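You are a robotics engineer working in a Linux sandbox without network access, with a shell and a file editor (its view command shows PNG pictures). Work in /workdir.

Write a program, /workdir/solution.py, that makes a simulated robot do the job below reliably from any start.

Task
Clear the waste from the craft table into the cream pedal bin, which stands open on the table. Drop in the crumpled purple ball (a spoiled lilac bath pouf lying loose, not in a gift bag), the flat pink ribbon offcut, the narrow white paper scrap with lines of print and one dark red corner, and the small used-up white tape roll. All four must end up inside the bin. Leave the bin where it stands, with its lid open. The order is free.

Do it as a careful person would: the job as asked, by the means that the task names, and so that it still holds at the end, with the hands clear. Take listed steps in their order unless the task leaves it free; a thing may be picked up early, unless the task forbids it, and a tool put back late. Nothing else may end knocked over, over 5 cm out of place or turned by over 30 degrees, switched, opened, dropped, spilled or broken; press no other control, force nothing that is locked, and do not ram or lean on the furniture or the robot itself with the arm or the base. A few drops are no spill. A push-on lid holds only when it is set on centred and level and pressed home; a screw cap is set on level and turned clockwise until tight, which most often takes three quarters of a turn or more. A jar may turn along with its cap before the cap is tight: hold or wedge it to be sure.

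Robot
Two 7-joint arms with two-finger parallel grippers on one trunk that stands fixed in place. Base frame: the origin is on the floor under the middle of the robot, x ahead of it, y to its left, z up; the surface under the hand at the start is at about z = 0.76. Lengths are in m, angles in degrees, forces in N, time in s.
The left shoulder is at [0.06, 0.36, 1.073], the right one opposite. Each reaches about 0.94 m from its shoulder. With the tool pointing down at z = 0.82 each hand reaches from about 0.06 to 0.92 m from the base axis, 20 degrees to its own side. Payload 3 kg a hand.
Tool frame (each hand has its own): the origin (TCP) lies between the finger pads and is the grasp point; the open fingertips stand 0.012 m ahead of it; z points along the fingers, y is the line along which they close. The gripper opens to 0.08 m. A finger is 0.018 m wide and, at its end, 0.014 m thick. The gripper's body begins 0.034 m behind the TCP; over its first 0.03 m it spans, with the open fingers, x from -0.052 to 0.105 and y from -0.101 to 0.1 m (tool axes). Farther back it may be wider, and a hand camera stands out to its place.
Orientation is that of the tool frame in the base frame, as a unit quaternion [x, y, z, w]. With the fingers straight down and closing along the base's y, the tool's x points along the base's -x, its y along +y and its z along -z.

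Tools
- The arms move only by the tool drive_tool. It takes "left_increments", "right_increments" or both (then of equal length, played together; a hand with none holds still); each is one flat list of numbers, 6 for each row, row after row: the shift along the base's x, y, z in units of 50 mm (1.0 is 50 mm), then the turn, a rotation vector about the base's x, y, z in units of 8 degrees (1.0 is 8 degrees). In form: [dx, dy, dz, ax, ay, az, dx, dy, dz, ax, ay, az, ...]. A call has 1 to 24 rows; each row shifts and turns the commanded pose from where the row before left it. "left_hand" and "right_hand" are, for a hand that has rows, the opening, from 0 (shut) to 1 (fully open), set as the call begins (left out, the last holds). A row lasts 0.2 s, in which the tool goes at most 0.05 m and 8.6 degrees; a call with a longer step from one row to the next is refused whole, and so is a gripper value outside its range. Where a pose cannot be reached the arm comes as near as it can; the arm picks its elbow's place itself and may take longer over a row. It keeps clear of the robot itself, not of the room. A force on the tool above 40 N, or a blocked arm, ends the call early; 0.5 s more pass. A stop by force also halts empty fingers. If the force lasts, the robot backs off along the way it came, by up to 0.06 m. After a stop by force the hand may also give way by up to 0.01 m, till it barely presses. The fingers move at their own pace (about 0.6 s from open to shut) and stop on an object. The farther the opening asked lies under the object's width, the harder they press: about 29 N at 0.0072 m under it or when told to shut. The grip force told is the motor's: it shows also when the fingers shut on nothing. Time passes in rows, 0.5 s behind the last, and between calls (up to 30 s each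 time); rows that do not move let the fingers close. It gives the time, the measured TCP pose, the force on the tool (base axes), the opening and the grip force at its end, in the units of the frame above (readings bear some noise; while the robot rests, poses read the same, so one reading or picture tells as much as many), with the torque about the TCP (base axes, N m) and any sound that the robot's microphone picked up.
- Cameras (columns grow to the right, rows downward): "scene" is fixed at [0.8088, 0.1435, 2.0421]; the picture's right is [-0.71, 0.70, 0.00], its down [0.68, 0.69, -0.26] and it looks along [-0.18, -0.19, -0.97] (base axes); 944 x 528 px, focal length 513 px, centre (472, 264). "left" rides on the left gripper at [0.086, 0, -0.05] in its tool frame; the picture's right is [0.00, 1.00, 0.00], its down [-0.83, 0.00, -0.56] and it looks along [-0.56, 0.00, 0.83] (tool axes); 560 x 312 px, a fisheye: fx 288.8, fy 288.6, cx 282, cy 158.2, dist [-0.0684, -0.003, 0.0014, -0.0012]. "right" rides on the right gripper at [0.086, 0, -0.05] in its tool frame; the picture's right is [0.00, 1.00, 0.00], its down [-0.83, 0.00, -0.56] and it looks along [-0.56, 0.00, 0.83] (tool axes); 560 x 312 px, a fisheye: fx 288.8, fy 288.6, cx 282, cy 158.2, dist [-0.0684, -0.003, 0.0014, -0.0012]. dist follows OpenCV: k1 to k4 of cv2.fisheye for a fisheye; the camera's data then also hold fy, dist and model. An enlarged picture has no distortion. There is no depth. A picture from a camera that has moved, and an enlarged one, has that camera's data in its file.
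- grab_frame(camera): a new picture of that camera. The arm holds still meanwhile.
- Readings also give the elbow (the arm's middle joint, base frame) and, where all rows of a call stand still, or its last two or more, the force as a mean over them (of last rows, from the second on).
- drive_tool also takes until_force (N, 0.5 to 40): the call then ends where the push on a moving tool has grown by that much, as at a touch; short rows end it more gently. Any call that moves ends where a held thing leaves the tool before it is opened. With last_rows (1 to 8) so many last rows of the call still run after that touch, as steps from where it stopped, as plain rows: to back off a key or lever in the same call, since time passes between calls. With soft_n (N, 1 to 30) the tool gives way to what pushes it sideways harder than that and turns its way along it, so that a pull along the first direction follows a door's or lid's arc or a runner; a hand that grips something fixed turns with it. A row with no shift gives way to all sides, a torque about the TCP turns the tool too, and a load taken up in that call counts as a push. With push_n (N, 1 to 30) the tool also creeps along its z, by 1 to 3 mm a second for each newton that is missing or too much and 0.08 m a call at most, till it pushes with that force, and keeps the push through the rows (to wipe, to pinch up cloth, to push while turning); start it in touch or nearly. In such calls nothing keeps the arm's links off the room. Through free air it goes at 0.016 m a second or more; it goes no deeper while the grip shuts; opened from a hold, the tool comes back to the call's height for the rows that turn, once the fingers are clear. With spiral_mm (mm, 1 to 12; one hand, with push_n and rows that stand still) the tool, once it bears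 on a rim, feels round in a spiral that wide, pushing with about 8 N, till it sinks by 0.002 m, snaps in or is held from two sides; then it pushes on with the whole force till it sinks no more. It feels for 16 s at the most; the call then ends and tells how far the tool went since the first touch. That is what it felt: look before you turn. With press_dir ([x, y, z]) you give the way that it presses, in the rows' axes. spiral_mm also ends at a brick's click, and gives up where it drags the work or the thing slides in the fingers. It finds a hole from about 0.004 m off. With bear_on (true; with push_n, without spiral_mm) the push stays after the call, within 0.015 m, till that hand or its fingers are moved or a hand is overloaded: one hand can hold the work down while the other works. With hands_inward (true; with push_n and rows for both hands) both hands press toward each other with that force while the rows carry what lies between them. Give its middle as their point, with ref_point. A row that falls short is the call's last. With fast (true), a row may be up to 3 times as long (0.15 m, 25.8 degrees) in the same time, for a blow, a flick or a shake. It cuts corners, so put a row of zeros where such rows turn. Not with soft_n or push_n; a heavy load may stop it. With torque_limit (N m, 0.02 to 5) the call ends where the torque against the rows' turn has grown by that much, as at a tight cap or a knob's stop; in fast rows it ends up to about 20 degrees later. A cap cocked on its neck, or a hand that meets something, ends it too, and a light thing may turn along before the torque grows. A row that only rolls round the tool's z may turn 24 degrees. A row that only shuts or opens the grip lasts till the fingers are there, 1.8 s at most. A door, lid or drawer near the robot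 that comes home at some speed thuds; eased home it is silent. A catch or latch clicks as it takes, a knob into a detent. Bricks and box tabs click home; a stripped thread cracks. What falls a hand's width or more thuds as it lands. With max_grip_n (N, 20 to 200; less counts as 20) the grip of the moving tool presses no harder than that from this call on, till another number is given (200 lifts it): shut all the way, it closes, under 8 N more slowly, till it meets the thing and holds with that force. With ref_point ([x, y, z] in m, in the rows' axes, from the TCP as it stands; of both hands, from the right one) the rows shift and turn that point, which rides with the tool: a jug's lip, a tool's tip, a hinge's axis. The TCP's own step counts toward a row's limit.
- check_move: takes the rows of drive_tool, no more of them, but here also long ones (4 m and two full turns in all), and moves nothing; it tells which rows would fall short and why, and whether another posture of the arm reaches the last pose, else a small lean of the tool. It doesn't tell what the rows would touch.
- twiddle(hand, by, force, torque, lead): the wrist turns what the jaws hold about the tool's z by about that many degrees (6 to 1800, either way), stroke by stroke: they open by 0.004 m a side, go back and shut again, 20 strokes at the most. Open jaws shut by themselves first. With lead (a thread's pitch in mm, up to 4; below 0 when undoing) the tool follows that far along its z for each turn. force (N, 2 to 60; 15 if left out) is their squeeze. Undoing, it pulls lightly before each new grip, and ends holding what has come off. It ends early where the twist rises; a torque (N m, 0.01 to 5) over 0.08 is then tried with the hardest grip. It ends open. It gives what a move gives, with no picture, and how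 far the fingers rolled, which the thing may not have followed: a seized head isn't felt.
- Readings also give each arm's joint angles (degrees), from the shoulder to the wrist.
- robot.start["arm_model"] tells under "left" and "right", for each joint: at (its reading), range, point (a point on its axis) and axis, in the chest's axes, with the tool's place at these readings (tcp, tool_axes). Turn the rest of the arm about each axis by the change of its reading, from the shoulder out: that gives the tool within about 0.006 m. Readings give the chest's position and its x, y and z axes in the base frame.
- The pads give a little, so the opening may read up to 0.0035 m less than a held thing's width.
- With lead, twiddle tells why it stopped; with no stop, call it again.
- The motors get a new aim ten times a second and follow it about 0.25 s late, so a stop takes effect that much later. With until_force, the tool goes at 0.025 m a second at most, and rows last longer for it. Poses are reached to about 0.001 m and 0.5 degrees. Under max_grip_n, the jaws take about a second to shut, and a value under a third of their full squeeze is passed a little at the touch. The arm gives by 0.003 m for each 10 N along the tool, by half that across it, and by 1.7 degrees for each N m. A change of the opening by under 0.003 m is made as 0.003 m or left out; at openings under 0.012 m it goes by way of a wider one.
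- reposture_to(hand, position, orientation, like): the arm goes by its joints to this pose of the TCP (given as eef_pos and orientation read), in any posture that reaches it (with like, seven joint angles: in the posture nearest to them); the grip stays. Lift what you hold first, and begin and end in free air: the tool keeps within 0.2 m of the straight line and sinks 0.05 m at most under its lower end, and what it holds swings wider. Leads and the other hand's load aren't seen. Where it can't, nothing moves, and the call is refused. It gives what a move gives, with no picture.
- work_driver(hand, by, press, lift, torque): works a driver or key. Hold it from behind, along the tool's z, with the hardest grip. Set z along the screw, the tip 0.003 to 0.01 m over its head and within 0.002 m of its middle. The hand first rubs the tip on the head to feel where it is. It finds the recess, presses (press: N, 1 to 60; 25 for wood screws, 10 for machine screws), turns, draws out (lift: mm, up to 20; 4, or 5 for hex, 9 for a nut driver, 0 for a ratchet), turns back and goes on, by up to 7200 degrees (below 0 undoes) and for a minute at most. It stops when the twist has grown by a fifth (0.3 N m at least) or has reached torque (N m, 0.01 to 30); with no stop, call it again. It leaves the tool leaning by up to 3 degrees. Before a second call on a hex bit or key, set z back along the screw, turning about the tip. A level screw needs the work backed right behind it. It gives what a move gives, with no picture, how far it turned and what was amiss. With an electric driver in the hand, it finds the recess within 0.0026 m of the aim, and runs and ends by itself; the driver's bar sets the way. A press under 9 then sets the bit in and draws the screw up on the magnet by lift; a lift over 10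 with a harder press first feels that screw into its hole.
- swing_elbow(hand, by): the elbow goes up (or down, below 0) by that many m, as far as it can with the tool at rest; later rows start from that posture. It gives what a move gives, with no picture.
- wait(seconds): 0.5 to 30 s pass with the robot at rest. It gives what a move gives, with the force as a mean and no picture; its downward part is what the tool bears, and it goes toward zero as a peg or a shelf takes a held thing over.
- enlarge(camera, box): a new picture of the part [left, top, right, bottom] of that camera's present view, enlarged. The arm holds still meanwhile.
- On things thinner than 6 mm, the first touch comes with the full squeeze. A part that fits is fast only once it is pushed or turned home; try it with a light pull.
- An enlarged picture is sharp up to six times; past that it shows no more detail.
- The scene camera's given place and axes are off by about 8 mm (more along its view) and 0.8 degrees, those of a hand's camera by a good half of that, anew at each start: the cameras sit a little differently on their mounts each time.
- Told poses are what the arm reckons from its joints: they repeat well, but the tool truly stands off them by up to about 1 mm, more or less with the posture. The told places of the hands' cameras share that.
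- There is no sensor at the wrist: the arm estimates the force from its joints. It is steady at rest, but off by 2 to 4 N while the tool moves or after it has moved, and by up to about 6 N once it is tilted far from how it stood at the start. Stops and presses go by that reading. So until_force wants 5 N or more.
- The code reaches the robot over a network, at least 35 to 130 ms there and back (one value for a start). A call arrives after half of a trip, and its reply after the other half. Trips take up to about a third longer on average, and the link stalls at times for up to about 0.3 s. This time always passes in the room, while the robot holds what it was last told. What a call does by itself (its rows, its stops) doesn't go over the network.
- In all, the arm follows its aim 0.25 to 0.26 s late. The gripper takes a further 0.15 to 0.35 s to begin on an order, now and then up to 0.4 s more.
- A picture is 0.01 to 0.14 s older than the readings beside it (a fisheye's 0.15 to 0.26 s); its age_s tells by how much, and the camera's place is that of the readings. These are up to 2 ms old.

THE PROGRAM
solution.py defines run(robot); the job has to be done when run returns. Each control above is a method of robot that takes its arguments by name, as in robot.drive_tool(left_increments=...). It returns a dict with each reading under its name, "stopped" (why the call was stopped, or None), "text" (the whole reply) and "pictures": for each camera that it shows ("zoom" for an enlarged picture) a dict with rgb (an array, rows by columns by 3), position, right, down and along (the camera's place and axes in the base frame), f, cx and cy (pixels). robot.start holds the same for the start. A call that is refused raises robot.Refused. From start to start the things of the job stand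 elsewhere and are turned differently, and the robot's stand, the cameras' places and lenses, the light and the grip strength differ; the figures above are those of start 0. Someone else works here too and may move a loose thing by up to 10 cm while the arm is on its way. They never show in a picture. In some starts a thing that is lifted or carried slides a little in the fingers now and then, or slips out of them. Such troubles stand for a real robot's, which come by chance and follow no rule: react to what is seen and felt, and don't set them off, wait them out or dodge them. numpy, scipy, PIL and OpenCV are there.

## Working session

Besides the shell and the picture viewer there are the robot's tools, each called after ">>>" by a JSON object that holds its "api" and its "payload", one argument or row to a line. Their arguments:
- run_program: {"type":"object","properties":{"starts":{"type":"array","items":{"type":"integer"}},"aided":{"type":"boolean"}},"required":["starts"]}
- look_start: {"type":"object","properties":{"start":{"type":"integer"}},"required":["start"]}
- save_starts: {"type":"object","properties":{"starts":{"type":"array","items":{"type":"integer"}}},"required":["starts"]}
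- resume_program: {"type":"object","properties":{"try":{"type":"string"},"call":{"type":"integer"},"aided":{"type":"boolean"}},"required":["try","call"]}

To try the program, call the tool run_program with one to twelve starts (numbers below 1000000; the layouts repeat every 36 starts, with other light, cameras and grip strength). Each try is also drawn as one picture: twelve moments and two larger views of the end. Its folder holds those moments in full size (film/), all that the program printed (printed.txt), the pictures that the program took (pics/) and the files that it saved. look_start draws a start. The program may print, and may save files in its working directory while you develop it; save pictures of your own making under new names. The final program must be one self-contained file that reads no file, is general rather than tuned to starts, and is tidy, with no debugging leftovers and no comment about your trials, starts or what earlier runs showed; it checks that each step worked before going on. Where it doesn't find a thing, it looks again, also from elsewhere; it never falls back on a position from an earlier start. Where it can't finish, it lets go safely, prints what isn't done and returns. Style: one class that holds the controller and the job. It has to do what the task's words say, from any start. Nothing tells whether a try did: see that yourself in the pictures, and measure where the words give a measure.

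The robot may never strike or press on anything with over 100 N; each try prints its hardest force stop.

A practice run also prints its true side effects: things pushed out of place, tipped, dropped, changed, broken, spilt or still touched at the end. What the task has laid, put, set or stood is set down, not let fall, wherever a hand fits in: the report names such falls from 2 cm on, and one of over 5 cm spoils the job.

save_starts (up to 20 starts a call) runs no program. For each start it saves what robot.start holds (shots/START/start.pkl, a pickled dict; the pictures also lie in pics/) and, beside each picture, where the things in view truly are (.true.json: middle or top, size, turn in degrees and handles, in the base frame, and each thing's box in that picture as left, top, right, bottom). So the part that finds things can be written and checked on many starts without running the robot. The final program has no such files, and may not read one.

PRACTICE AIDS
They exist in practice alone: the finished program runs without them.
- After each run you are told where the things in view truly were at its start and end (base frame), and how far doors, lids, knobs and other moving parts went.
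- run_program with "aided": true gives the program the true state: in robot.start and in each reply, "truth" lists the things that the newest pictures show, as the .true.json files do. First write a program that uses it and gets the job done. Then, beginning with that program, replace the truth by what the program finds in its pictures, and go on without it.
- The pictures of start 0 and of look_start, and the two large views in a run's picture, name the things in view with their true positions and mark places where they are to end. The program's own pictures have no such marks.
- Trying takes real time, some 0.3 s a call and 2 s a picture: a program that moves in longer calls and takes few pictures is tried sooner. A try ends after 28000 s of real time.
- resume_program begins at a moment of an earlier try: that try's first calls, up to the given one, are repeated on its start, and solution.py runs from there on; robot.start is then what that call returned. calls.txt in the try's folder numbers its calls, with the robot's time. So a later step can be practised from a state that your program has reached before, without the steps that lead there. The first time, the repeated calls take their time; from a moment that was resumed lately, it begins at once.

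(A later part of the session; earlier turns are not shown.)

```bash
cd /workdir && ls && wc -l src/*.py dev_*.py && cat src/00_head.py src/05_const.py src/20_cam.py src/30_bin.py
```

```text
base.py
collect.py
core0.py
data.py
dev_aid.py
dev_guard.py
dev_log.py
ev.sh
hand.py
kin0.py
log.txt
m.py
mont.py
off.py
pics
probe.py
probe2.py
runs
shots
solution.py
src
src_v1
start0
t.py
t10.py
t11.py
t12.py
t13.py
t14.py
t15.py
t2.py
t3.py
t4.py
t5.py
t6.py
t7.py
t8.py
t9.py
tab.py
util.py
v
    9 src/00_head.py
   38 src/05_const.py
  153 src/10_kin.py
   76 src/20_cam.py
  120 src/30_bin.py
   59 src/40_table.py
  150 src/50_things.py
  158 src/70_plan.py
  143 src/75_move.py
   92 src/80_job.py
   14 dev_aid.py
    3 dev_guard.py
   49 dev_log.py
 1064 total
"""Clears four pieces of waste from a craft table into the open pedal bin."""
from types import SimpleNamespace

import cv2
import numpy as np
from scipy import ndimage, optimize
from scipy.sparse import csgraph
from scipy.spatial.transform import Rotation

TABLE_Z = 0.76
DOWN = np.array([0, 0, -1.0])
BIN_RADIUS, RIM_Z = 0.125, 1.107
LID_RADIUS, LID_OFFSET, LID_Z, LID_LEAN = 0.14, 0.148, 1.23, np.radians(4)
LID_PROFILE = ((-0.015, 0.124), (-0.003, 0.124), (0.011, 0.095), (0.025, 0.04))   # depth, radius

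CLUTTER_HEIGHT = 0.35       # what isn't seen to be lower is taken to be as tall as the bin
CELL = 0.00125              # of the plan views in which things are sought
PAPER_MARK = np.array([0.047, 0.0143])      # the red corner, from the middle of the scrap
FLAT = 0.02                 # what is no taller than this is not in the way
MAP_LOW, MAP_HIGH, MAP_CELL = (0.1, -1.15), (1.1, 1.15), 0.0075

SAFE_Z = 1.41               # a tool at this height passes over the open lid
PARK = np.array([-80.0, -30, 0, 80, 0, 130, 0])
SURVEY = [np.array([turn, 5.0, 0, 50, 0, 135, turn]) for turn in (-45, -5, 35)]
HOVER, LAST_LOOK = 0.085, 0.04      # how far back along the fingers the close looks are taken
FINGERTIPS = np.array([0, 0, 0.012])

# How far a planned pose may stray from the ideal one: the offset that costs 1, and its limit.
# The columns: forward, along the closing line, up (m), then turn, lean and roll (degrees).
LOOK_LEEWAY = ((0.05, 0.05, 0.08, 999, 10, 10), (0.1, 0.1, 0.2, 90, 40, 35))
DROP_LEEWAY = ((0.02, 0.02, 0.04, 999, 25, 20), (0.04, 0.04, 0.16, 90, 50, 30))

# `yaw` turns the hand against the thing's length; the fingers close from `opening` to `grip`.
THINGS = {
    "ribbon": SimpleNamespace(
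        size=(0.085, 0.045, 0.006), yaw=0, opening=0.08, grip=0,
        leeway=((0.005, 0.005, 1, 60, 15, 1), (0.012, 0.008, 0, 90, 38, 0))),
    "pouf": SimpleNamespace(
        size=(0.096, 0.07, 0.024), yaw=0, opening=0.08, grip=0.061,
        leeway=((1, 1, 1, 3, 8, 1), (0, 0, 0, 8, 38, 0))),
    "paper": SimpleNamespace(
        size=(0.11, 0.04, 0.001), yaw=90, opening=0.056, grip=0,
        leeway=((0.005, 0.01, 1, 8, 15, 1), (0.007, 0.016, 0, 12, 30, 0))),
    "tape": SimpleNamespace(
        size=(0.043, 0.043, 0.019), yaw=0, opening=0.08, grip=0.035,
        leeway=((1, 1, 1, 999, 10, 1), (0, 0, 0, 90, 35, 0))),
}
# ------------------------------------------------------------------ cameras
def camera_axes(picture):
    return np.array([picture["right"], picture["down"], picture["along"]], float)


def project(picture, points):
    """Columns and rows at which base-frame points show; far outside if they lie behind."""
    local = (points - picture["position"]) @ camera_axes(picture).T
    x, y, z = local[..., 0], local[..., 1], local[..., 2]
    if picture.get("model") == "fisheye":
        radius = np.hypot(x, y) + 1e-9
        angle = np.arctan2(radius, z)
        scale = angle * np.polyval([*picture["dist"][::-1], 1], angle ** 2) / radius
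    else:
        scale = 1 / np.maximum(z, 1e-6)
    column = picture["cx"] + picture["f"] * x * scale
    row = picture["cy"] + picture.get("fy", picture["f"]) * y * scale
    return (np.where(z > 0.01, column, -1e4).astype(np.float32),
            np.where(z > 0.01, row, -1e4).astype(np.float32))


def pixel_rays(picture, columns, rows):
    """Unit rays in the base frame through the given pixels."""
    x = (np.asarray(columns) - picture["cx"]) / picture["f"]
    y = (np.asarray(rows) - picture["cy"]) / picture.get("fy", picture["f"])
    z = np.ones_like(x)
    if picture.get("model") == "fisheye":
        angle = bent = np.hypot(x, y) + 1e-9
        for _ in range(6):
            angle = bent / np.polyval([*picture["dist"][::-1], 1], angle ** 2)
        z = bent / np.tan(angle)
    rays = np.stack([x, y, z], -1) @ camera_axes(picture)
    return rays / np.linalg.norm(rays, axis=-1, keepdims=True)


def meet_level(picture, rays, height):
    """Where rays from the camera meet the level plane at `height`."""
    reach = (height - picture["position"][2]) / np.minimum(rays[..., 2:], -1e-3)
    return picture["position"] + rays * reach


def sample(picture, image, points, smooth=True):
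    """Values of `image` where a 2-D array of points shows in the picture; 0 outside it."""
    mode = cv2.INTER_LINEAR if smooth else cv2.INTER_NEAREST
    return cv2.remap(image, *project(picture, points), mode)


def blur(image, sigma):
    return cv2.GaussianBlur(image.astype(np.float32), (0, 0), sigma)


def grow(mask, radius):
    """The mask widened by `radius` pixels, or narrowed if that is negative."""
    disc = cv2.getStructuringElement(cv2.MORPH_ELLIPSE, (2 * abs(radius) + 1,) * 2)
    return (cv2.dilate if radius > 0 else cv2.erode)(mask.astype(np.uint8), disc) > 0


def tones(rgb):
    """Log brightness, redness and blueness: shade changes mostly the first."""
    red, green, blue = np.moveaxis(np.log(rgb.astype(np.float32) + 8), -1, 0)
    return np.dstack([(red + green + blue) / 3, red - green, blue - green])


def level_grid(low, high, cell, height):
    """Points of a level grid; the first index runs along x, the second along y."""
    x, y = np.meshgrid(np.arange(low[0], high[0], cell), np.arange(low[1], high[1], cell),
                       indexing="ij")
    return np.dstack([x, y, np.full_like(x, height)])


def plan_view(picture, grid):
    """The picture as it lies on a level grid, and which cells it covers."""
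    inside = np.zeros(picture["rgb"].shape[:2], np.uint8)
    inside[2:-2, 2:-2] = 1
    return sample(picture, picture["rgb"], grid), sample(picture, inside, grid, False) > 0

# ---------------------------------------------------------------------- bin
def find_rim(picture, low, high):
    """Score and middle of the best dark mouth within a thin bright ring, at the rim's height."""
    cell = 0.003
    grid = level_grid(np.subtract(low, 0.14), np.add(high, 0.14), cell, RIM_Z)
    rgb, covered = plan_view(picture, grid)
    light = tones(blur(rgb, 0.5))[..., 0]
    table = np.percentile(tones(picture["rgb"][::4, ::4])[..., 0], 80)
    radius = np.hypot(*np.mgrid[-46:47, -46:47]) * cell

    def ring_mean(image, inner, outer):
        ring = ((radius >= inner) & (radius < outer)).astype(np.float32)
        return cv2.filter2D((image * covered).astype(np.float32), -1, ring / ring.sum(),
                            borderType=cv2.BORDER_CONSTANT)

    dark = np.clip((table - light - 0.7) / 0.7, 0, 1)
    line = np.clip((light - blur(light, 2.0)) / 0.25, -1, 1)
    score = (ring_mean(line, 0.118, 0.1225) - ring_mean(line, 0.110, 0.115)) / 2
    score *= np.minimum(ring_mean(dark, 0, 0.1), ring_mean(dark, 0.1, 0.113))
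    score = blur(score, 0.6)
    best = np.unravel_index(score.argmax(), score.shape)
    return float(score[best]), grid[best][:2]


def lid_axes(azimuth):
    """The open lid's outward normal and its sideways and upward directions."""
    out = np.array([np.cos(azimuth), np.sin(azimuth), 0])
    up = np.array([0, 0, 1.0])
    lean_c, lean_s = np.cos(LID_LEAN), np.sin(LID_LEAN)
    return np.array([lean_c * out - lean_s * up, np.cross(up, out), lean_s * out + lean_c * up])


def lid_middle(centre, azimuth):
    return np.array([centre[0] + LID_OFFSET * np.cos(azimuth),
                     centre[1] + LID_OFFSET * np.sin(azimuth), LID_Z])


def lid_outline(picture, centre, azimuth, margin=0.0):
    """The outline of the open lid in the picture, as an array of pixel positions."""
    turn = np.radians(np.arange(0, 360, 10))
    depth, radius = np.array(LID_PROFILE).T[..., None]
    depth, radius = depth + np.sign(depth) * margin / 2, radius + margin
    shell = np.dstack([depth + 0 * turn, radius * np.cos(turn), radius * np.sin(turn)]).reshape(-1, 3)
    pixels = project(picture, lid_middle(centre, azimuth) + shell @ lid_axes(azimuth))
    return cv2.convexHull(np.stack(pixels, 1))[:, 0]


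def lid_scores(picture, centre):
    """For each degree of azimuth, how well the open lid fits: a plain bright shape with a dark handle on top."""
    image = tones(blur(picture["rgb"], 1.0)) * np.float32([1, 3, 3])
    light = image[..., 0]
    dark = np.clip((np.percentile(light, 80) - light - 0.6) / 0.4, 0, 1).astype(np.float32)
    handle = np.array([(-0.013, across, 0.141) for across in np.linspace(-0.03, 0.03, 9)])
    pixel = picture["f"] / (picture["position"][2] - LID_Z)

    def read(values, places):
        return cv2.remap(values, places[None].astype(np.float32), None, cv2.INTER_LINEAR,
                         borderMode=cv2.BORDER_REPLICATE)[0]

    scores = []
    for azimuth in np.radians(np.arange(360)):
        outline = lid_outline(picture, centre, azimuth)
        outline = np.vstack([outline, outline[:1]])
        run = np.r_[0, np.cumsum(np.linalg.norm(np.diff(outline, axis=0), axis=1))]
        along = np.linspace(0, run[-1], 80, endpoint=False)
        edge = np.stack([np.interp(along, run, outline[:, k]) for k in (0, 1)], 1)
        normal = (np.roll(edge, -1, 0) - np.roll(edge, 1, 0))[:, ::-1] * [1, -1]
        normal *= 0.006 * pixel / np.linalg.norm(normal, axis=1, keepdims=True)
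        step = np.linalg.norm(read(image, edge + normal) - read(image, edge - normal), axis=1)
        contrast = np.clip(step / 0.15, 0, 1) * (1 - read(dark, edge - normal))
        grip = np.stack(project(picture, lid_middle(centre, azimuth) + handle @ lid_axes(azimuth)), 1)
        scores.append(contrast.mean() + 0.3 * read(dark, grip).mean())
    radii, turn = np.meshgrid(np.arange(0.111, 0.129, 0.001), np.radians(np.arange(360)))
    ring = np.dstack([centre[0] + radii * np.cos(turn), centre[1] + radii * np.sin(turn),
                      np.full_like(radii, RIM_Z)])
    across = sample(picture, tones(picture["rgb"])[..., 0], ring)
    ridge = np.minimum(across[:, 3:-3] - across[:, :-6], across[:, 3:-3] - across[:, 6:]).max(1)
    hinge = 1 - ndimage.uniform_filter1d(np.clip(ridge / 0.2, 0, 1), 31, mode="wrap")
    scores = ndimage.gaussian_filter1d(np.array(scores) + 0.4 * hinge, 1.5, mode="wrap")
    return scores



def bin_mask(picture, centre, azimuth):
    """The pixels that the bin and its lid may cover."""
    turn = np.radians(np.arange(0, 360, 10))
    body = np.array([(centre[0] + 0.135 * np.cos(a), centre[1] + 0.135 * np.sin(a), z)
                     for a in turn for z in (TABLE_Z, RIM_Z + 0.01)])
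    mask = np.zeros(picture["rgb"].shape[:2], np.uint8)
    for outline in (np.stack(project(picture, body), 1), lid_outline(picture, centre, azimuth, 0.02)):
        cv2.fillConvexPoly(mask, cv2.convexHull(outline.astype(np.int32)), 1)
    return mask > 0


def bin_distance(points, centre, azimuth):
    """Distance of points from the bin's wall, its pedal and its open lid."""
    x, y, z = points[..., 0] - centre[0], points[..., 1] - centre[1], points[..., 2]
    body = slab(np.abs(np.hypot(x, y) - BIN_RADIUS + 0.006) - 0.006, z - RIM_Z)
    out = x * np.cos(azimuth) + y * np.sin(azimuth)
    across = y * np.cos(azimuth) - x * np.sin(azimuth)
    pedal = slab(np.abs(out + 0.14) - 0.035, np.abs(across) - 0.045, z - TABLE_Z - 0.055)
    local = (points - lid_middle(centre, azimuth)) @ lid_axes(azimuth).T
    lid = slab(np.abs(local[..., 0] - 0.004) - 0.021,
               np.hypot(local[..., 1], local[..., 2]) - LID_RADIUS)
    return np.minimum(np.minimum(body, pedal), lid)


def locate_bin(scene, views):
    """The bin's middle and its lid's azimuth, from the scene picture and the hands' pictures."""
    score, rough = find_rim(scene, (0.2, -0.8), (0.9, 0.8))
    if score < 0.1:
        return None
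    scores, centres, weights = 2 * lid_scores(scene, rough), [rough], [0.1]
    for view in views:
        score, centre = find_rim(view, rough - 0.04, rough + 0.04)
        if score > 0.1 and np.linalg.norm(centre - rough) < 0.05:
            scores += lid_scores(view, centre)
            centres.append(centre)
            weights.append(score / np.linalg.norm(view["position"] - np.r_[centre, RIM_Z]) ** 4)
    return np.average(centres, axis=0, weights=weights), np.radians(scores.argmax())
```

```bash
cd /workdir && cat src/40_table.py src/50_things.py
```

```text
# -------------------------------------------------------------------- table
def smooth_regions(picture, hidden):
    """Labels of the picture's regions that hold no sharp edge."""
    image = tones(picture["rgb"])
    fine, coarse = blur(image, 1.3), blur(image, 4.0)
    slopes = [cv2.Sobel(part, -1, dx, 1 - dx) / 8
              for part in (fine, fine - coarse) for dx in (0, 1)]
    edge = np.minimum(np.hypot(*slopes[:2]), 1.5 * np.hypot(*slopes[2:]))
    bright = fine[..., 0] > np.percentile(fine[..., 0], 60)
    grain = np.median(edge[bright], axis=0)
    limit = np.maximum(3.5 * grain, [0.008, 0.004, 0.004])
    smooth = grow((edge < limit).all(2) & (picture["rgb"].min(2) < 250) & ~hidden, -2)
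    return cv2.connectedComponents(smooth.astype(np.uint8), connectivity=4)[1]


def bare_table(picture, hidden, expected):
    """Pixels of bare table: wide smooth regions with the tone of the `expected` pixels."""
    expected = expected & ~hidden
    if expected.mean() < 0.03:
        return np.zeros_like(hidden)
    labels = smooth_regions(picture, hidden)
    image = tones(blur(picture["rgb"], 2.0))
    alike = (np.abs(image - np.median(image[expected], axis=0)) < [0.2, 0.05, 0.05]).all(2)
    pixel = (picture["position"][2] - TABLE_Z) / picture["f"]
    area = np.bincount(labels[alike], minlength=labels.max() + 1) * pixel ** 2
    return grow((area[labels] > 0.045) & (labels > 0), 4)


def table_points(picture):
    """Where each pixel's ray meets the level of the table."""
    rows, columns = np.indices(picture["rgb"].shape[:2])
    return meet_level(picture, pixel_rays(picture, columns, rows), TABLE_Z)


def column_heights(picture, bare):
    """How tall a thing standing on each cell of the map could be without hiding bare table."""
    heights = np.zeros(MAP.shape[:2], np.float32)
    rising = np.ones(MAP.shape[:2], bool)
    for height in np.arange(0, CLUTTER_HEIGHT, MAP_CELL):
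        rising &= sample(picture, bare.astype(np.uint8), MAP + [0, 0, height], False) == 0
        heights[rising] = height + MAP_CELL
    return heights


def clutter_field(heights):
    """Distance from the clutter, on a stack of map grids that starts at the table."""
    levels = np.arange(0, CLUTTER_HEIGHT + 0.15, MAP_CELL)
    solid = heights[..., None] > np.maximum(levels, FLAT)
    return ((ndimage.distance_transform_edt(~solid) - 0.5) * MAP_CELL).astype(np.float32)


def field_values(field, points):
    cells = (points - MAP[0, 0]) / MAP_CELL
    return ndimage.map_coordinates(field, np.moveaxis(cells, -1, 0)[:field.ndim],
                                   order=1, mode="nearest")


MAP = level_grid(MAP_LOW, MAP_HIGH, MAP_CELL, TABLE_Z)

# ------------------------------------------------------------------- things
def footprint(points, place, margin):
    """Which points lie over a thing, to within `margin`."""
    turn = np.radians(place.angle)
    x, y = points[..., 0] - place.centre[0], points[..., 1] - place.centre[1]
    return ((np.abs(x * np.cos(turn) + y * np.sin(turn)) < place.length / 2 + margin)
            & (np.abs(y * np.cos(turn) - x * np.sin(turn)) < place.width / 2 + margin))



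def within(value, none_below, full_from, full_to, none_above):
    """1 for a value in the expected range, falling to 0 on either side of it."""
    return float(np.interp(value, (none_below, full_from, full_to, none_above), (0, 1, 1, 0)))


def table_plan(picture, hidden, low, high, height):
    """The picture laid on a grid `height` over the table: its tones, and those less the table's."""
    grid = level_grid(low, high, CELL, TABLE_Z + height)
    rgb, seen = plan_view(picture, grid)
    seen &= sample(picture, hidden.astype(np.uint8), grid, False) == 0
    if seen.mean() < 0.02:
        return None
    image = tones(blur(rgb, 0.7))
    usual = np.median(image[seen], axis=0)
    image[~seen] = usual
    steps = np.float32([60, 400, 400])
    coarse = cv2.resize((image - usual) * steps + 128, None, fx=0.25, fy=0.25,
                        interpolation=cv2.INTER_AREA)
    coarse = cv2.medianBlur(np.clip(coarse + 0.5, 0, 255).astype(np.uint8), 35)
    table = (cv2.resize(blur(coarse, 0.7), seen.shape[::-1]) - 128) / steps + usual
    light = image[..., 0]
    rough = blur(np.abs(light - blur(light, 2.0)), 1.5)
    return SimpleNamespace(grid=grid, seen=seen, light=light, tint=image - table, rough=rough)


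def blobs(plan, mask, smallest, largest):
    """The mask's patches of an area (m2) in the given range, each with its place and surroundings."""
    outlines = cv2.findContours(mask.astype(np.uint8), cv2.RETR_EXTERNAL, cv2.CHAIN_APPROX_NONE)[0]
    for outline in outlines:
        area = cv2.contourArea(outline) * CELL ** 2
        if not smallest < area < largest:
            continue
        left, top, width, height = cv2.boundingRect(outline)
        left, top = max(left - 24, 0), max(top - 24, 0)
        box = np.s_[top:top + height + 48, left:left + width + 48]
        inside = cv2.drawContours(np.zeros(mask[box].shape, np.uint8), [outline - (left, top)],
                                  0, 1, -1) > 0
        yield SimpleNamespace(
            box=box, inside=inside, area=area, around=grow(inside, 14) & ~grow(inside, 6),
            tint=np.median(plan.tint[box][inside], axis=0),
            solid=area / (cv2.contourArea(cv2.convexHull(outline)) * CELL ** 2),
            whole=plan.seen[box][grow(inside, 3) & ~inside].mean())


def place_of(points):
    """The middle, main direction and extent of a patch of points on the table."""
    axes = np.linalg.eigh(np.cov(points.T))[1][:, ::-1]
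    low, high = np.percentile(points @ axes, (0.1, 99.9), axis=0)
    return SimpleNamespace(centre=axes @ (low + high) / 2, length=(high - low)[0], width=(high - low)[1],
                           angle=np.degrees(np.arctan2(axes[1, 0], axes[0, 0])))


def rosy_blobs(plan, smallest, largest):
    """Patches that are redder and bluer than the table, with how clearly they stand out from it."""
    rosy = blur(plan.tint[..., 1] + plan.tint[..., 2], 1.0)
    for level in (0.035, 0.05, 0.07, 0.1):
        for blob in blobs(plan, grow(grow(grow(rosy > level, -1), 3), -2), smallest, largest):
            here, inside = rosy[blob.box], blob.inside
            inner, outer = here[inside & ~grow(inside, -4)], here[grow(inside, 4) & ~inside]
            blob.contrast = np.percentile(inner, 40) - np.percentile(outer, 70)
            blob.alone = np.mean((plan.rough[blob.box] < 0.012)[blob.around])
            blob.leaf = (here < -0.08) & grow(inside, 7) & ~grow(inside, -3)
            yield blob


def find_ribbon(plan):
    """Small smooth pink patches that lie by themselves."""
    for blob in rosy_blobs(plan, 0.0006, 0.005):
        place = place_of(plan.grid[blob.box][blob.inside][:, :2])
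        place.f = dict(area=blob.area*1e3,L=place.length,W=place.width,solid=blob.solid,whole=blob.whole,light=blob.tint[0],red=blob.tint[1],blue=blob.tint[2],con=blob.contrast,alone=blob.alone,leaf=blob.leaf.sum(),rough=np.median(plan.rough[blob.box][blob.inside]))
        place.score = blob.contrast
        yield place


def find_pouf(plan):
    """Lilac ovals that lie by themselves, each with the green leaf at its side."""
    for blob in rosy_blobs(plan, 0.002, 0.009):
        place = place_of(plan.grid[blob.box][blob.inside | blob.leaf][:, :2])
        place.f = dict(area=blob.area*1e3,L=place.length,W=place.width,solid=blob.solid,whole=blob.whole,light=blob.tint[0],red=blob.tint[1],blue=blob.tint[2],con=blob.contrast,alone=blob.alone,leaf=blob.leaf.sum(),rough=np.median(plan.rough[blob.box][blob.inside]))
        place.score = blob.contrast
        yield place


def read_plan(plan, image, points):
    """Values of an image of the plan at a 2-D array of points on the table."""
    cells = ((points - plan.grid[0, 0, :2]) / CELL).astype(np.float32)
    return cv2.remap(image, cells[..., 1], cells[..., 0], cv2.INTER_LINEAR,
                     borderMode=cv2.BORDER_REPLICATE)


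def find_paper(plan):
    """Bright strips with print on them that run from a dark red corner."""
    half = np.array(THINGS["paper"].size[:2]) / 2
    side = np.linspace(-0.9, 0.9, 19)
    edge = np.r_[np.c_[side, -np.ones(19)], np.c_[side[:13], np.ones(13)],
                 np.c_[-np.ones(7), side[::3]], np.c_[np.ones(3), side[:9:3]]]
    outward = 0.0025 * np.trunc(edge)
    text = np.stack(np.meshgrid(side[2:-2], side[3:-6]), -1).reshape(-1, 2)
    angles = np.arange(0, 360, 1.5)
    turns = Rotation.from_euler("z", -angles, degrees=True).as_matrix()[:, :2, :2]
    mask = (plan.tint[..., 0] < -0.3) & (plan.tint[..., 1] > 0.12)
    for blob in blobs(plan, grow(grow(mask, -1), 1), 0.00007, 0.0004):
        corner = place_of(plan.grid[blob.box][blob.inside][:, :2])
        mark = plan.grid[blob.box][blob.inside][:, :2].mean(0)

        def read(image, points):
            return read_plan(plan, image, mark + (points - PAPER_MARK) @ turns)

        step = read(plan.light, edge * half - outward) - read(plan.light, edge * half + outward)
        printed = np.median(read(plan.rough, text * half), axis=1)
        blank = np.median(read(plan.rough, edge * half + 4 * outward), axis=1)
        fit = ndimage.gaussian_filter1d(np.clip(step / 0.03, -1, 1).mean(1) + 0.3 * (printed - blank) / (printed + blank), 1, mode="wrap")
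        k = fit.argmax()
        place = SimpleNamespace(centre=mark - PAPER_MARK @ turns[k], angle=angles[k], length=2 * half[0], width=2 * half[1])
        place.f = dict(area=blob.area*1e3,L=corner.length,W=corner.width,solid=blob.solid,light=blob.tint[0],red=blob.tint[1],blue=blob.tint[2],fit=fit[k],step=np.median(step[k]),printed=printed[k],blank=blank[k],inl=np.median(read(plan.tint[...,0],text*half)[k]))
        place.score = fit[k]
        yield place


def find_tape(plan):
    """Thin bright rings round a dark hole."""
    radius = np.hypot(*np.mgrid[-20:21, -20:21]) * CELL
    ring, hole = (np.exp(-((radius - r) / 0.0015) ** 2) for r in (0.0195, 0.015))
    response = cv2.filter2D(plan.light, -1, ring / ring.sum() - hole / hole.sum())
    peaks = (response > 0.12) & (response == ndimage.maximum_filter(response, 25)) & plan.seen
    turn = np.radians(np.arange(0, 360, 10))
    circle = np.c_[np.cos(turn), np.sin(turn)]
    for centre in plan.grid[peaks][:, :2]:
        hole, ring, beside, far = read_plan(plan, plan.light, centre + np.multiply.outer(
            (0.015, 0.0195, 0.0245, 0.04), circle))
        rough = read_plan(plan, plan.rough, centre + 0.04 * circle[None])
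        tint = [np.median(read_plan(plan, plan.tint[..., k], centre + 0.0195 * circle[None])) for k in range(3)]
        place = SimpleNamespace(centre=centre, angle=0, length=0.043, width=0.043)
        place.f = dict(inner=np.clip((ring - hole) / 0.2, 0, 1).mean(), outer=np.clip((ring - beside) / 0.1, -1, 1).mean(), depth=np.median(ring-hole), far=np.median(far-ring), alone=np.mean(rough<0.012), light=tint[0], red=tint[1], blue=tint[2])
        place.score = place.f['inner']
        yield place


FINDERS = {"ribbon": (find_ribbon, 0.003), "pouf": (find_pouf, 0.014), "paper": (find_paper, 0.0005), "tape": (find_tape, 0.019)}
```

```bash
cd /workdir && cat src/75_move.py src/80_job.py dev_log.py dev_aid.py
```

```text
    # ---- moving
    def joints(self, hand):
        return np.array(self.readings[hand + "_joint angles"], float)

    def pose(self, hand):
        return (np.array(self.readings[hand + "_eef_pos"], float),
                Rotation.from_quat(self.readings[hand + "_orientation"]).as_matrix())

    def gap(self, hand):
        return self.readings[hand + "_finger_gap"]

    def drive(self, hand, position=None, axes=None, step=0.02, rows=1, opening=None, **options):
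        """Moves the tool straight to a pose, or holds it still. Tells why it stopped, if it did."""
        here, here_axes = self.pose(hand)
        shift = np.zeros(3) if position is None else position - here
        turn = np.zeros(3) if axes is None else Rotation.from_matrix(axes @ here_axes.T).as_rotvec(True)
        rows = int(np.ceil(max(rows, np.linalg.norm(shift) / step, np.linalg.norm(turn) / 6)))
        row = (np.r_[shift / 0.05, turn / 8] / rows).tolist()
        if opening is not None:
            options[hand + "_hand"] = opening / 0.08
        for done in range(0, rows, 24):
            options[hand + "_increments"] = row * min(24, rows - done)
            self.readings = self.robot.drive_tool(**options)
            if self.readings["stopped"]:
                break
        return self.readings["stopped"]

    def reposture(self, hand, joints):
        """Moves the arm a short way by its joints. Tells whether it came to that posture."""
        positions, axes = tool_pose(hand, joints)
        try:
            self.readings = self.robot.reposture_to(
                hand=hand, position=positions[0].tolist(), like=joints.tolist(),
                orientation=Rotation.from_matrix(axes[0]).as_quat().tolist())
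        except self.robot.Refused:
            return False
        planned, reached = sphere_centres(hand, np.array([joints, self.joints(hand)]))
        return not self.readings["stopped"] and np.abs(planned - reached).max() < 0.04

    def follow(self, hand, route):
        """Goes along a route in short parts. Tells whether the arm got to its end."""
        for goal in route:
            start = self.joints(hand)
            parts = np.linspace(start, goal, int(np.abs(goal - start).max() / 30) + 2)[1:]
            if not all(self.reposture(hand, joints) for joints in parts):
                return False
            self.trail[hand].append(goal)
        return True

    def travel(self, hand, goal, route=None, loaded=False):
        """Takes an arm to a posture by a clear route, after parking the other. Tells whether it did."""
        if goal is not PARK and not self.travel(HANDS[hand == "right"], PARK):
            return False
        if joint_travel(self.joints(hand), goal) < (0.1 if goal is PARK else 0.003):
            return True
        for _ in range(3):
            route = route or self.plan_route(hand, self.joints(hand), goal, loaded)
            if route and self.follow(hand, route.stops):
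                return True
            if loaded and self.readings["stopped"]:
                break
            route = None
        return False

    # ---- looking
    def picture(self, camera, box=None):
        if box is None:
            return self.robot.grab_frame(camera=camera)["pictures"][camera]
        return self.robot.enlarge(camera=camera, box=[int(v) for v in box])["pictures"]["zoom"]

    def carve(self, picture):
        """Lowers the height map wherever a hand's picture shows bare table."""
        expected = sample(self.scene, self.scene_bare, table_points(picture), False) > 0
        bare = bare_table(picture, bin_mask(picture, *self.bin), expected)
        self.heights = np.minimum(self.heights, column_heights(picture, bare))

    def survey(self):
        """Looks over the table from above the lid: finds the bin and maps what stands in the way."""
        for hand in HANDS:
            position = self.pose(hand)[0]
            self.drive(hand, np.r_[position[:2], max(position[2], SAFE_Z)], step=0.04, opening=0.08)
        for hand in HANDS:
            self.follow(hand, [PARK])
        self.scene = self.picture("scene")
        wide, close = [], []
        for hand in HANDS:
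            for joints in SURVEY:
                self.follow(hand, [joints])
                wide.append(self.picture(hand))
                close += [self.picture(hand, (left, 10, left + 280, 290)) for left in (30, 250)]
            self.follow(hand, [PARK])
        self.bin = locate_bin(self.scene, wide)
        if self.bin is None:
            return False
        points, light = table_points(self.scene), tones(self.scene["rgb"])[..., 0]
        expected = ((np.linalg.norm(points[..., :2] - self.bin[0], axis=2) < 0.6)
                    & (light > np.percentile(light, 60)))
        self.scene_bare = bare_table(self.scene, bin_mask(self.scene, *self.bin), expected).astype(np.uint8)
        for picture in close:
            self.carve(picture)
        bare = self.heights == 0
        self.table_front = np.percentile(MAP[bare.argmax(0), 0, 0][bare.any(0)], 35)
        self.update_field()
        self.search(THINGS, close)
        return True

    def scene_tiles(self):
        """Enlarged pictures that together show all of the table that the arms can reach."""
        height, width = self.scene["rgb"].shape[:2]
        points = table_points(self.scene)
        wanted = ((points[..., 0] > self.table_front) & (grow(self.scene_bare, 15))
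                  & (np.hypot(points[..., 0] - SHOULDER[0], np.abs(points[..., 1]) + SHOULDER[1]) < 0.95))
        for top in np.linspace(0, 0.6 * height, 3).astype(int):
            for left in np.linspace(0, 0.6 * width, 3).astype(int):
                right, bottom = left + int(0.4 * width), top + int(0.4 * height)
                if wanted[top:bottom, left:right].mean() > 0.03:
                    yield self.picture("scene", (left, top, right, bottom))

    def search(self, names, pictures=()):
        """Looks for things all over the table and notes the places of those it finds."""
        for hand in HANDS:
            self.travel(hand, PARK)
        pictures = [*pictures, *self.scene_tiles()]
        for name in names:
            finds = [place for place in (self.find(name, picture) for picture in pictures) if place]
            self.places[name] = max(finds, key=lambda place: place.score, default=None)

    def look_down(self, name):
        """Looks at a thing from above with a hand's camera, and maps what stands round it."""
        target = np.r_[self.places[name].centre, TABLE_Z]

        def hidden(positions, axes):
            sight = np.linspace(target + [0, 0, 0.05], positions + axes @ CAMERA_PLACE, 12)
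            return (np.maximum(0.08 - bin_distance(sight, *self.bin).min(0), 0) / 0.03) ** 2

        anchor = CAMERA_PLACE + 0.55 * CAMERA_AXES[:, 2]
        view = cheapest(self.plan_pose(hand, target, 0, LOOK_LEEWAY, anchor, -34, hidden) for hand in HANDS)
        if not view or not self.travel(view.hand, view.joints):
            return None
        picture = self.picture(view.hand, (142, 16, 422, 296))
        self.carve(picture)
        return self.find(name, picture)

    # ---- the job
    def plan_grasp(self, name, place, hand):
        thing = THINGS[name]
        self.update_field(place)
        return self.plan_pose(hand, np.r_[place.centre, TABLE_Z + 0.002], place.angle + thing.yaw,
                              thing.leeway, hover=HOVER)

    def plan_pick(self, name, place, hand):
        """A grasp together with the route from it to where the hand lets go over the bin, or None."""
        grasp = self.plan_grasp(name, place, hand)
        spot = grasp and self.plan_pose(hand, np.r_[self.bin[0], RIM_Z + 0.01], 0, DROP_LEEWAY, loaded=True)
        carry = spot and self.plan_route(hand, grasp.joints, spot.joints, loaded=True)
        if not carry:
            return None
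        grasp.carry, grasp.cost = carry, grasp.cost + spot.cost + carry.cost
        return grasp

    def approach(self, name):
        """Brings an open hand just over a thing, following it if it is moved. Gives the grasp."""
        place = self.look_down(name) or self.places[name]
        grasp = cheapest(self.plan_pick(name, place, hand) for hand in HANDS)
        for _ in range(5):
            if not grasp or not self.travel(grasp.hand, grasp.joints):
                return None
            hand, seen = grasp.hand, self.find(name, self.picture(grasp.hand))
            if not seen:
                return None
            moved = np.linalg.norm(seen.centre - place.centre) > 0.02
            place = self.places[name] = seen
            grasp = cheapest(self.plan_pick(name, place, one) for one in (HANDS if moved else [hand]))
            if moved or not grasp or joint_travel(grasp.joints, self.joints(hand)) > 0.12:
                continue
            self.drive(hand, grasp.position - HOVER * grasp.way, grasp.axes, opening=THINGS[name].opening)
            stopped = self.drive(hand, grasp.position - LAST_LOOK * grasp.way, grasp.axes, step=0.012)
            seen = not stopped and self.find(name, self.picture(hand))
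            if seen and np.linalg.norm(seen.centre - place.centre) < 0.008:
                return grasp
            self.drive(hand, grasp.position - HOVER * grasp.way, opening=0.08)
        return None

    def holds(self, name, hand):
        return self.gap(hand) > THINGS[name].grip * 1.02 + 0.0004

    def pick(self, name, grasp):
        """Lowers the fingertips to the table, grips and lifts. Tells whether the thing came up."""
        thing, hand, along = THINGS[name], grasp.hand, grasp.way
        for force in (5, 8):
            self.drive(hand, grasp.position + 0.008 * along, grasp.axes, step=0.003, until_force=force)
            landed = self.pose(hand)[0][2] < grasp.position[2] + 0.005
            if landed:
                break
        if landed and thing.grip:
            self.drive(hand, self.pose(hand)[0] + [0, 0, 0.0005], rows=5, opening=thing.grip)
        elif landed:
            self.drive(hand, rows=3, push_n=5, press_dir=[0, 0, -1])
            self.drive(hand, rows=8, opening=0, push_n=5, press_dir=[0, 0, -1])
        self.drive(hand, grasp.position - HOVER * along)
        if landed and self.holds(name, hand):
            return True
        self.drive(hand, rows=4, opening=0.08)
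        return False

    def drop(self, name, grasp):
        """Carries the thing over the bin and lets it go. Tells whether it did."""
        hand = grasp.hand
        there = self.travel(hand, grasp.carry.stops[-1], grasp.carry, loaded=True)
        held = self.holds(name, hand)
        before = self.picture(hand)
        self.drive(hand, rows=6, opening=0.08)
        after = self.picture(hand)
        return there and held

    def run(self):
        if not self.survey():
            print("Not done: the bin was not found.")
            return
        left = list(THINGS)
        for _ in range(3):
            for name in list(left):
                grasp = self.places[name] and self.approach(name)
                if grasp and self.pick(name, grasp) and self.drop(name, grasp):
                    left.remove(name)
            if not left:
                break
            self.search(left)
        self.search(THINGS)
        print("Not done:", left)


def run(robot):
    TableClearer(robot).run()

# ======================= development only
import time as _time, resource as _res
_res.setrlimit(_res.RLIMIT_CPU,(1200,1200))
np.set_printoptions(precision=3,suppress=True,linewidth=200)
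_LOG=open('log.txt','w')
def L(*a): print(*a,file=_LOG,flush=True)
NAMES={'ribbon':'ribbon offcut','pouf':'packed bath pouf','paper':'paper scrap','tape':'tape roll'}
META=[]
class Spy:
    def __init__(s,r):
        s.r=r; s.start=r.start; s.Refused=r.Refused; s.truth={}; s.job=None; s.n=0; s.note(r.start)
    def note(s,r):
        for t in r.get('truth') or []: s.truth[t['name']]=t
    def __getattr__(s,k):
        f=getattr(s.r,k)
        def g(**a):
            s.n+=1
            try: r=f(**a)
            except s.Refused as e:
                L(s.n,k,'REFUSED',e); raise
            s.note(r)
            if k in('drive_tool','reposture_to','swing_elbow'):
                h=a.get('hand') or ('left' if 'left_increments' in a else 'right'); q=np.array(r[h+'_joint angles'])
                ex={x:y for x,y in a.items() if x in('until_force','push_n','left_hand','right_hand')}
                room=s.job.rooms(h,q[None]).min() if s.job.field is not None else 9
                snd=[l for l in r['text'].split('\n') if 'heard' in l]
                L(s.n,k[:5],h[0],'t%.1f'%r['t'],np.array(r[h+'_eef_pos']),'q',np.round(q).astype(int),'dq',np.round(q-a['like']).astype(int) if 'like' in a else '','F',np.round(r[h+'_contact_force'],1),'gap',r[h+'_finger_gap'],'room %.3f'%room,ex or '',r['stopped'] or '',snd or '')
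            else:
                import sys
                fr=sys._getframe(2); who=fr.f_code.co_name if fr.f_code.co_name[0]!='<' else fr.f_back.f_code.co_name
                L(s.n,k,a,who)
                if r.get('pictures'): META.append(dict(who=who,name=fr.f_locals.get('name'),camera=a['camera'],zoom=k=='enlarge',truth=r.get('truth'),tool={h:[s.job.readings[h+'_eef_pos'],s.job.readings[h+'_orientation'],s.job.readings[h+'_finger_gap']] for h in HANDS}))
            return r
        return g
def _wrap(name,fmt):
    f=getattr(TableClearer,name)
    def g(self,*a,**k):
        r=f(self,*a,**k); L('>>',name,fmt(self,a,r)); return r
    setattr(TableClearer,name,g)
_wrap('plan_pose',lambda s,a,r: r and (r.hand,'cost %.1f rooms %s'%(r.cost,r.room),r.offsets,r.position,np.round(r.joints)))
_wrap('plan_route',lambda s,a,r: r is not None and (a[0],len(r.stops),round(r.cost,1)))
_wrap('pick',lambda s,a,r:(a[0],r)); _wrap('drop',lambda s,a,r:(a[0],r)); _wrap('approach',lambda s,a,r:(a[0],bool(r)))
_wrap('survey',lambda s,a,r:(s.bin and (s.bin[0],np.degrees(s.bin[1])),s.table_front,s.places))
def run(robot):
    spy=Spy(robot); J=TableClearer(spy); spy.job=J
    try: J.run()
    finally:
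        np.save('heights.npy',J.heights); import json; json.dump(META,open('meta.json','w')); L('cpu',_time.process_time())
def true_place(name,t):
    k=THINGS[name]
    if name=='paper':
        c=np.array(t['own_corners']); d=c[0]-c[1]; a=np.degrees(np.arctan2(d[1],d[0]))
    elif name=='ribbon':
        c=np.array(t['corners'])[:,:2]; w,v=np.linalg.eigh(np.cov(c.T)); a=np.degrees(np.arctan2(v[1,1],v[0,1]))
    elif name=='pouf': a=t['yaw']+90
    else: a=0
    return SimpleNamespace(centre=np.array(t['centre'][:2]),angle=a,length=k.size[0],width=k.size[1],score=1)
def _find(self,name,picture):
    t=self.robot.truth.get(NAMES[name])
    if not t or np.linalg.norm(t['centre'][:2]-self.bin[0])<0.12: return None
    return true_place(name,t)
TableClearer.find=_find
```

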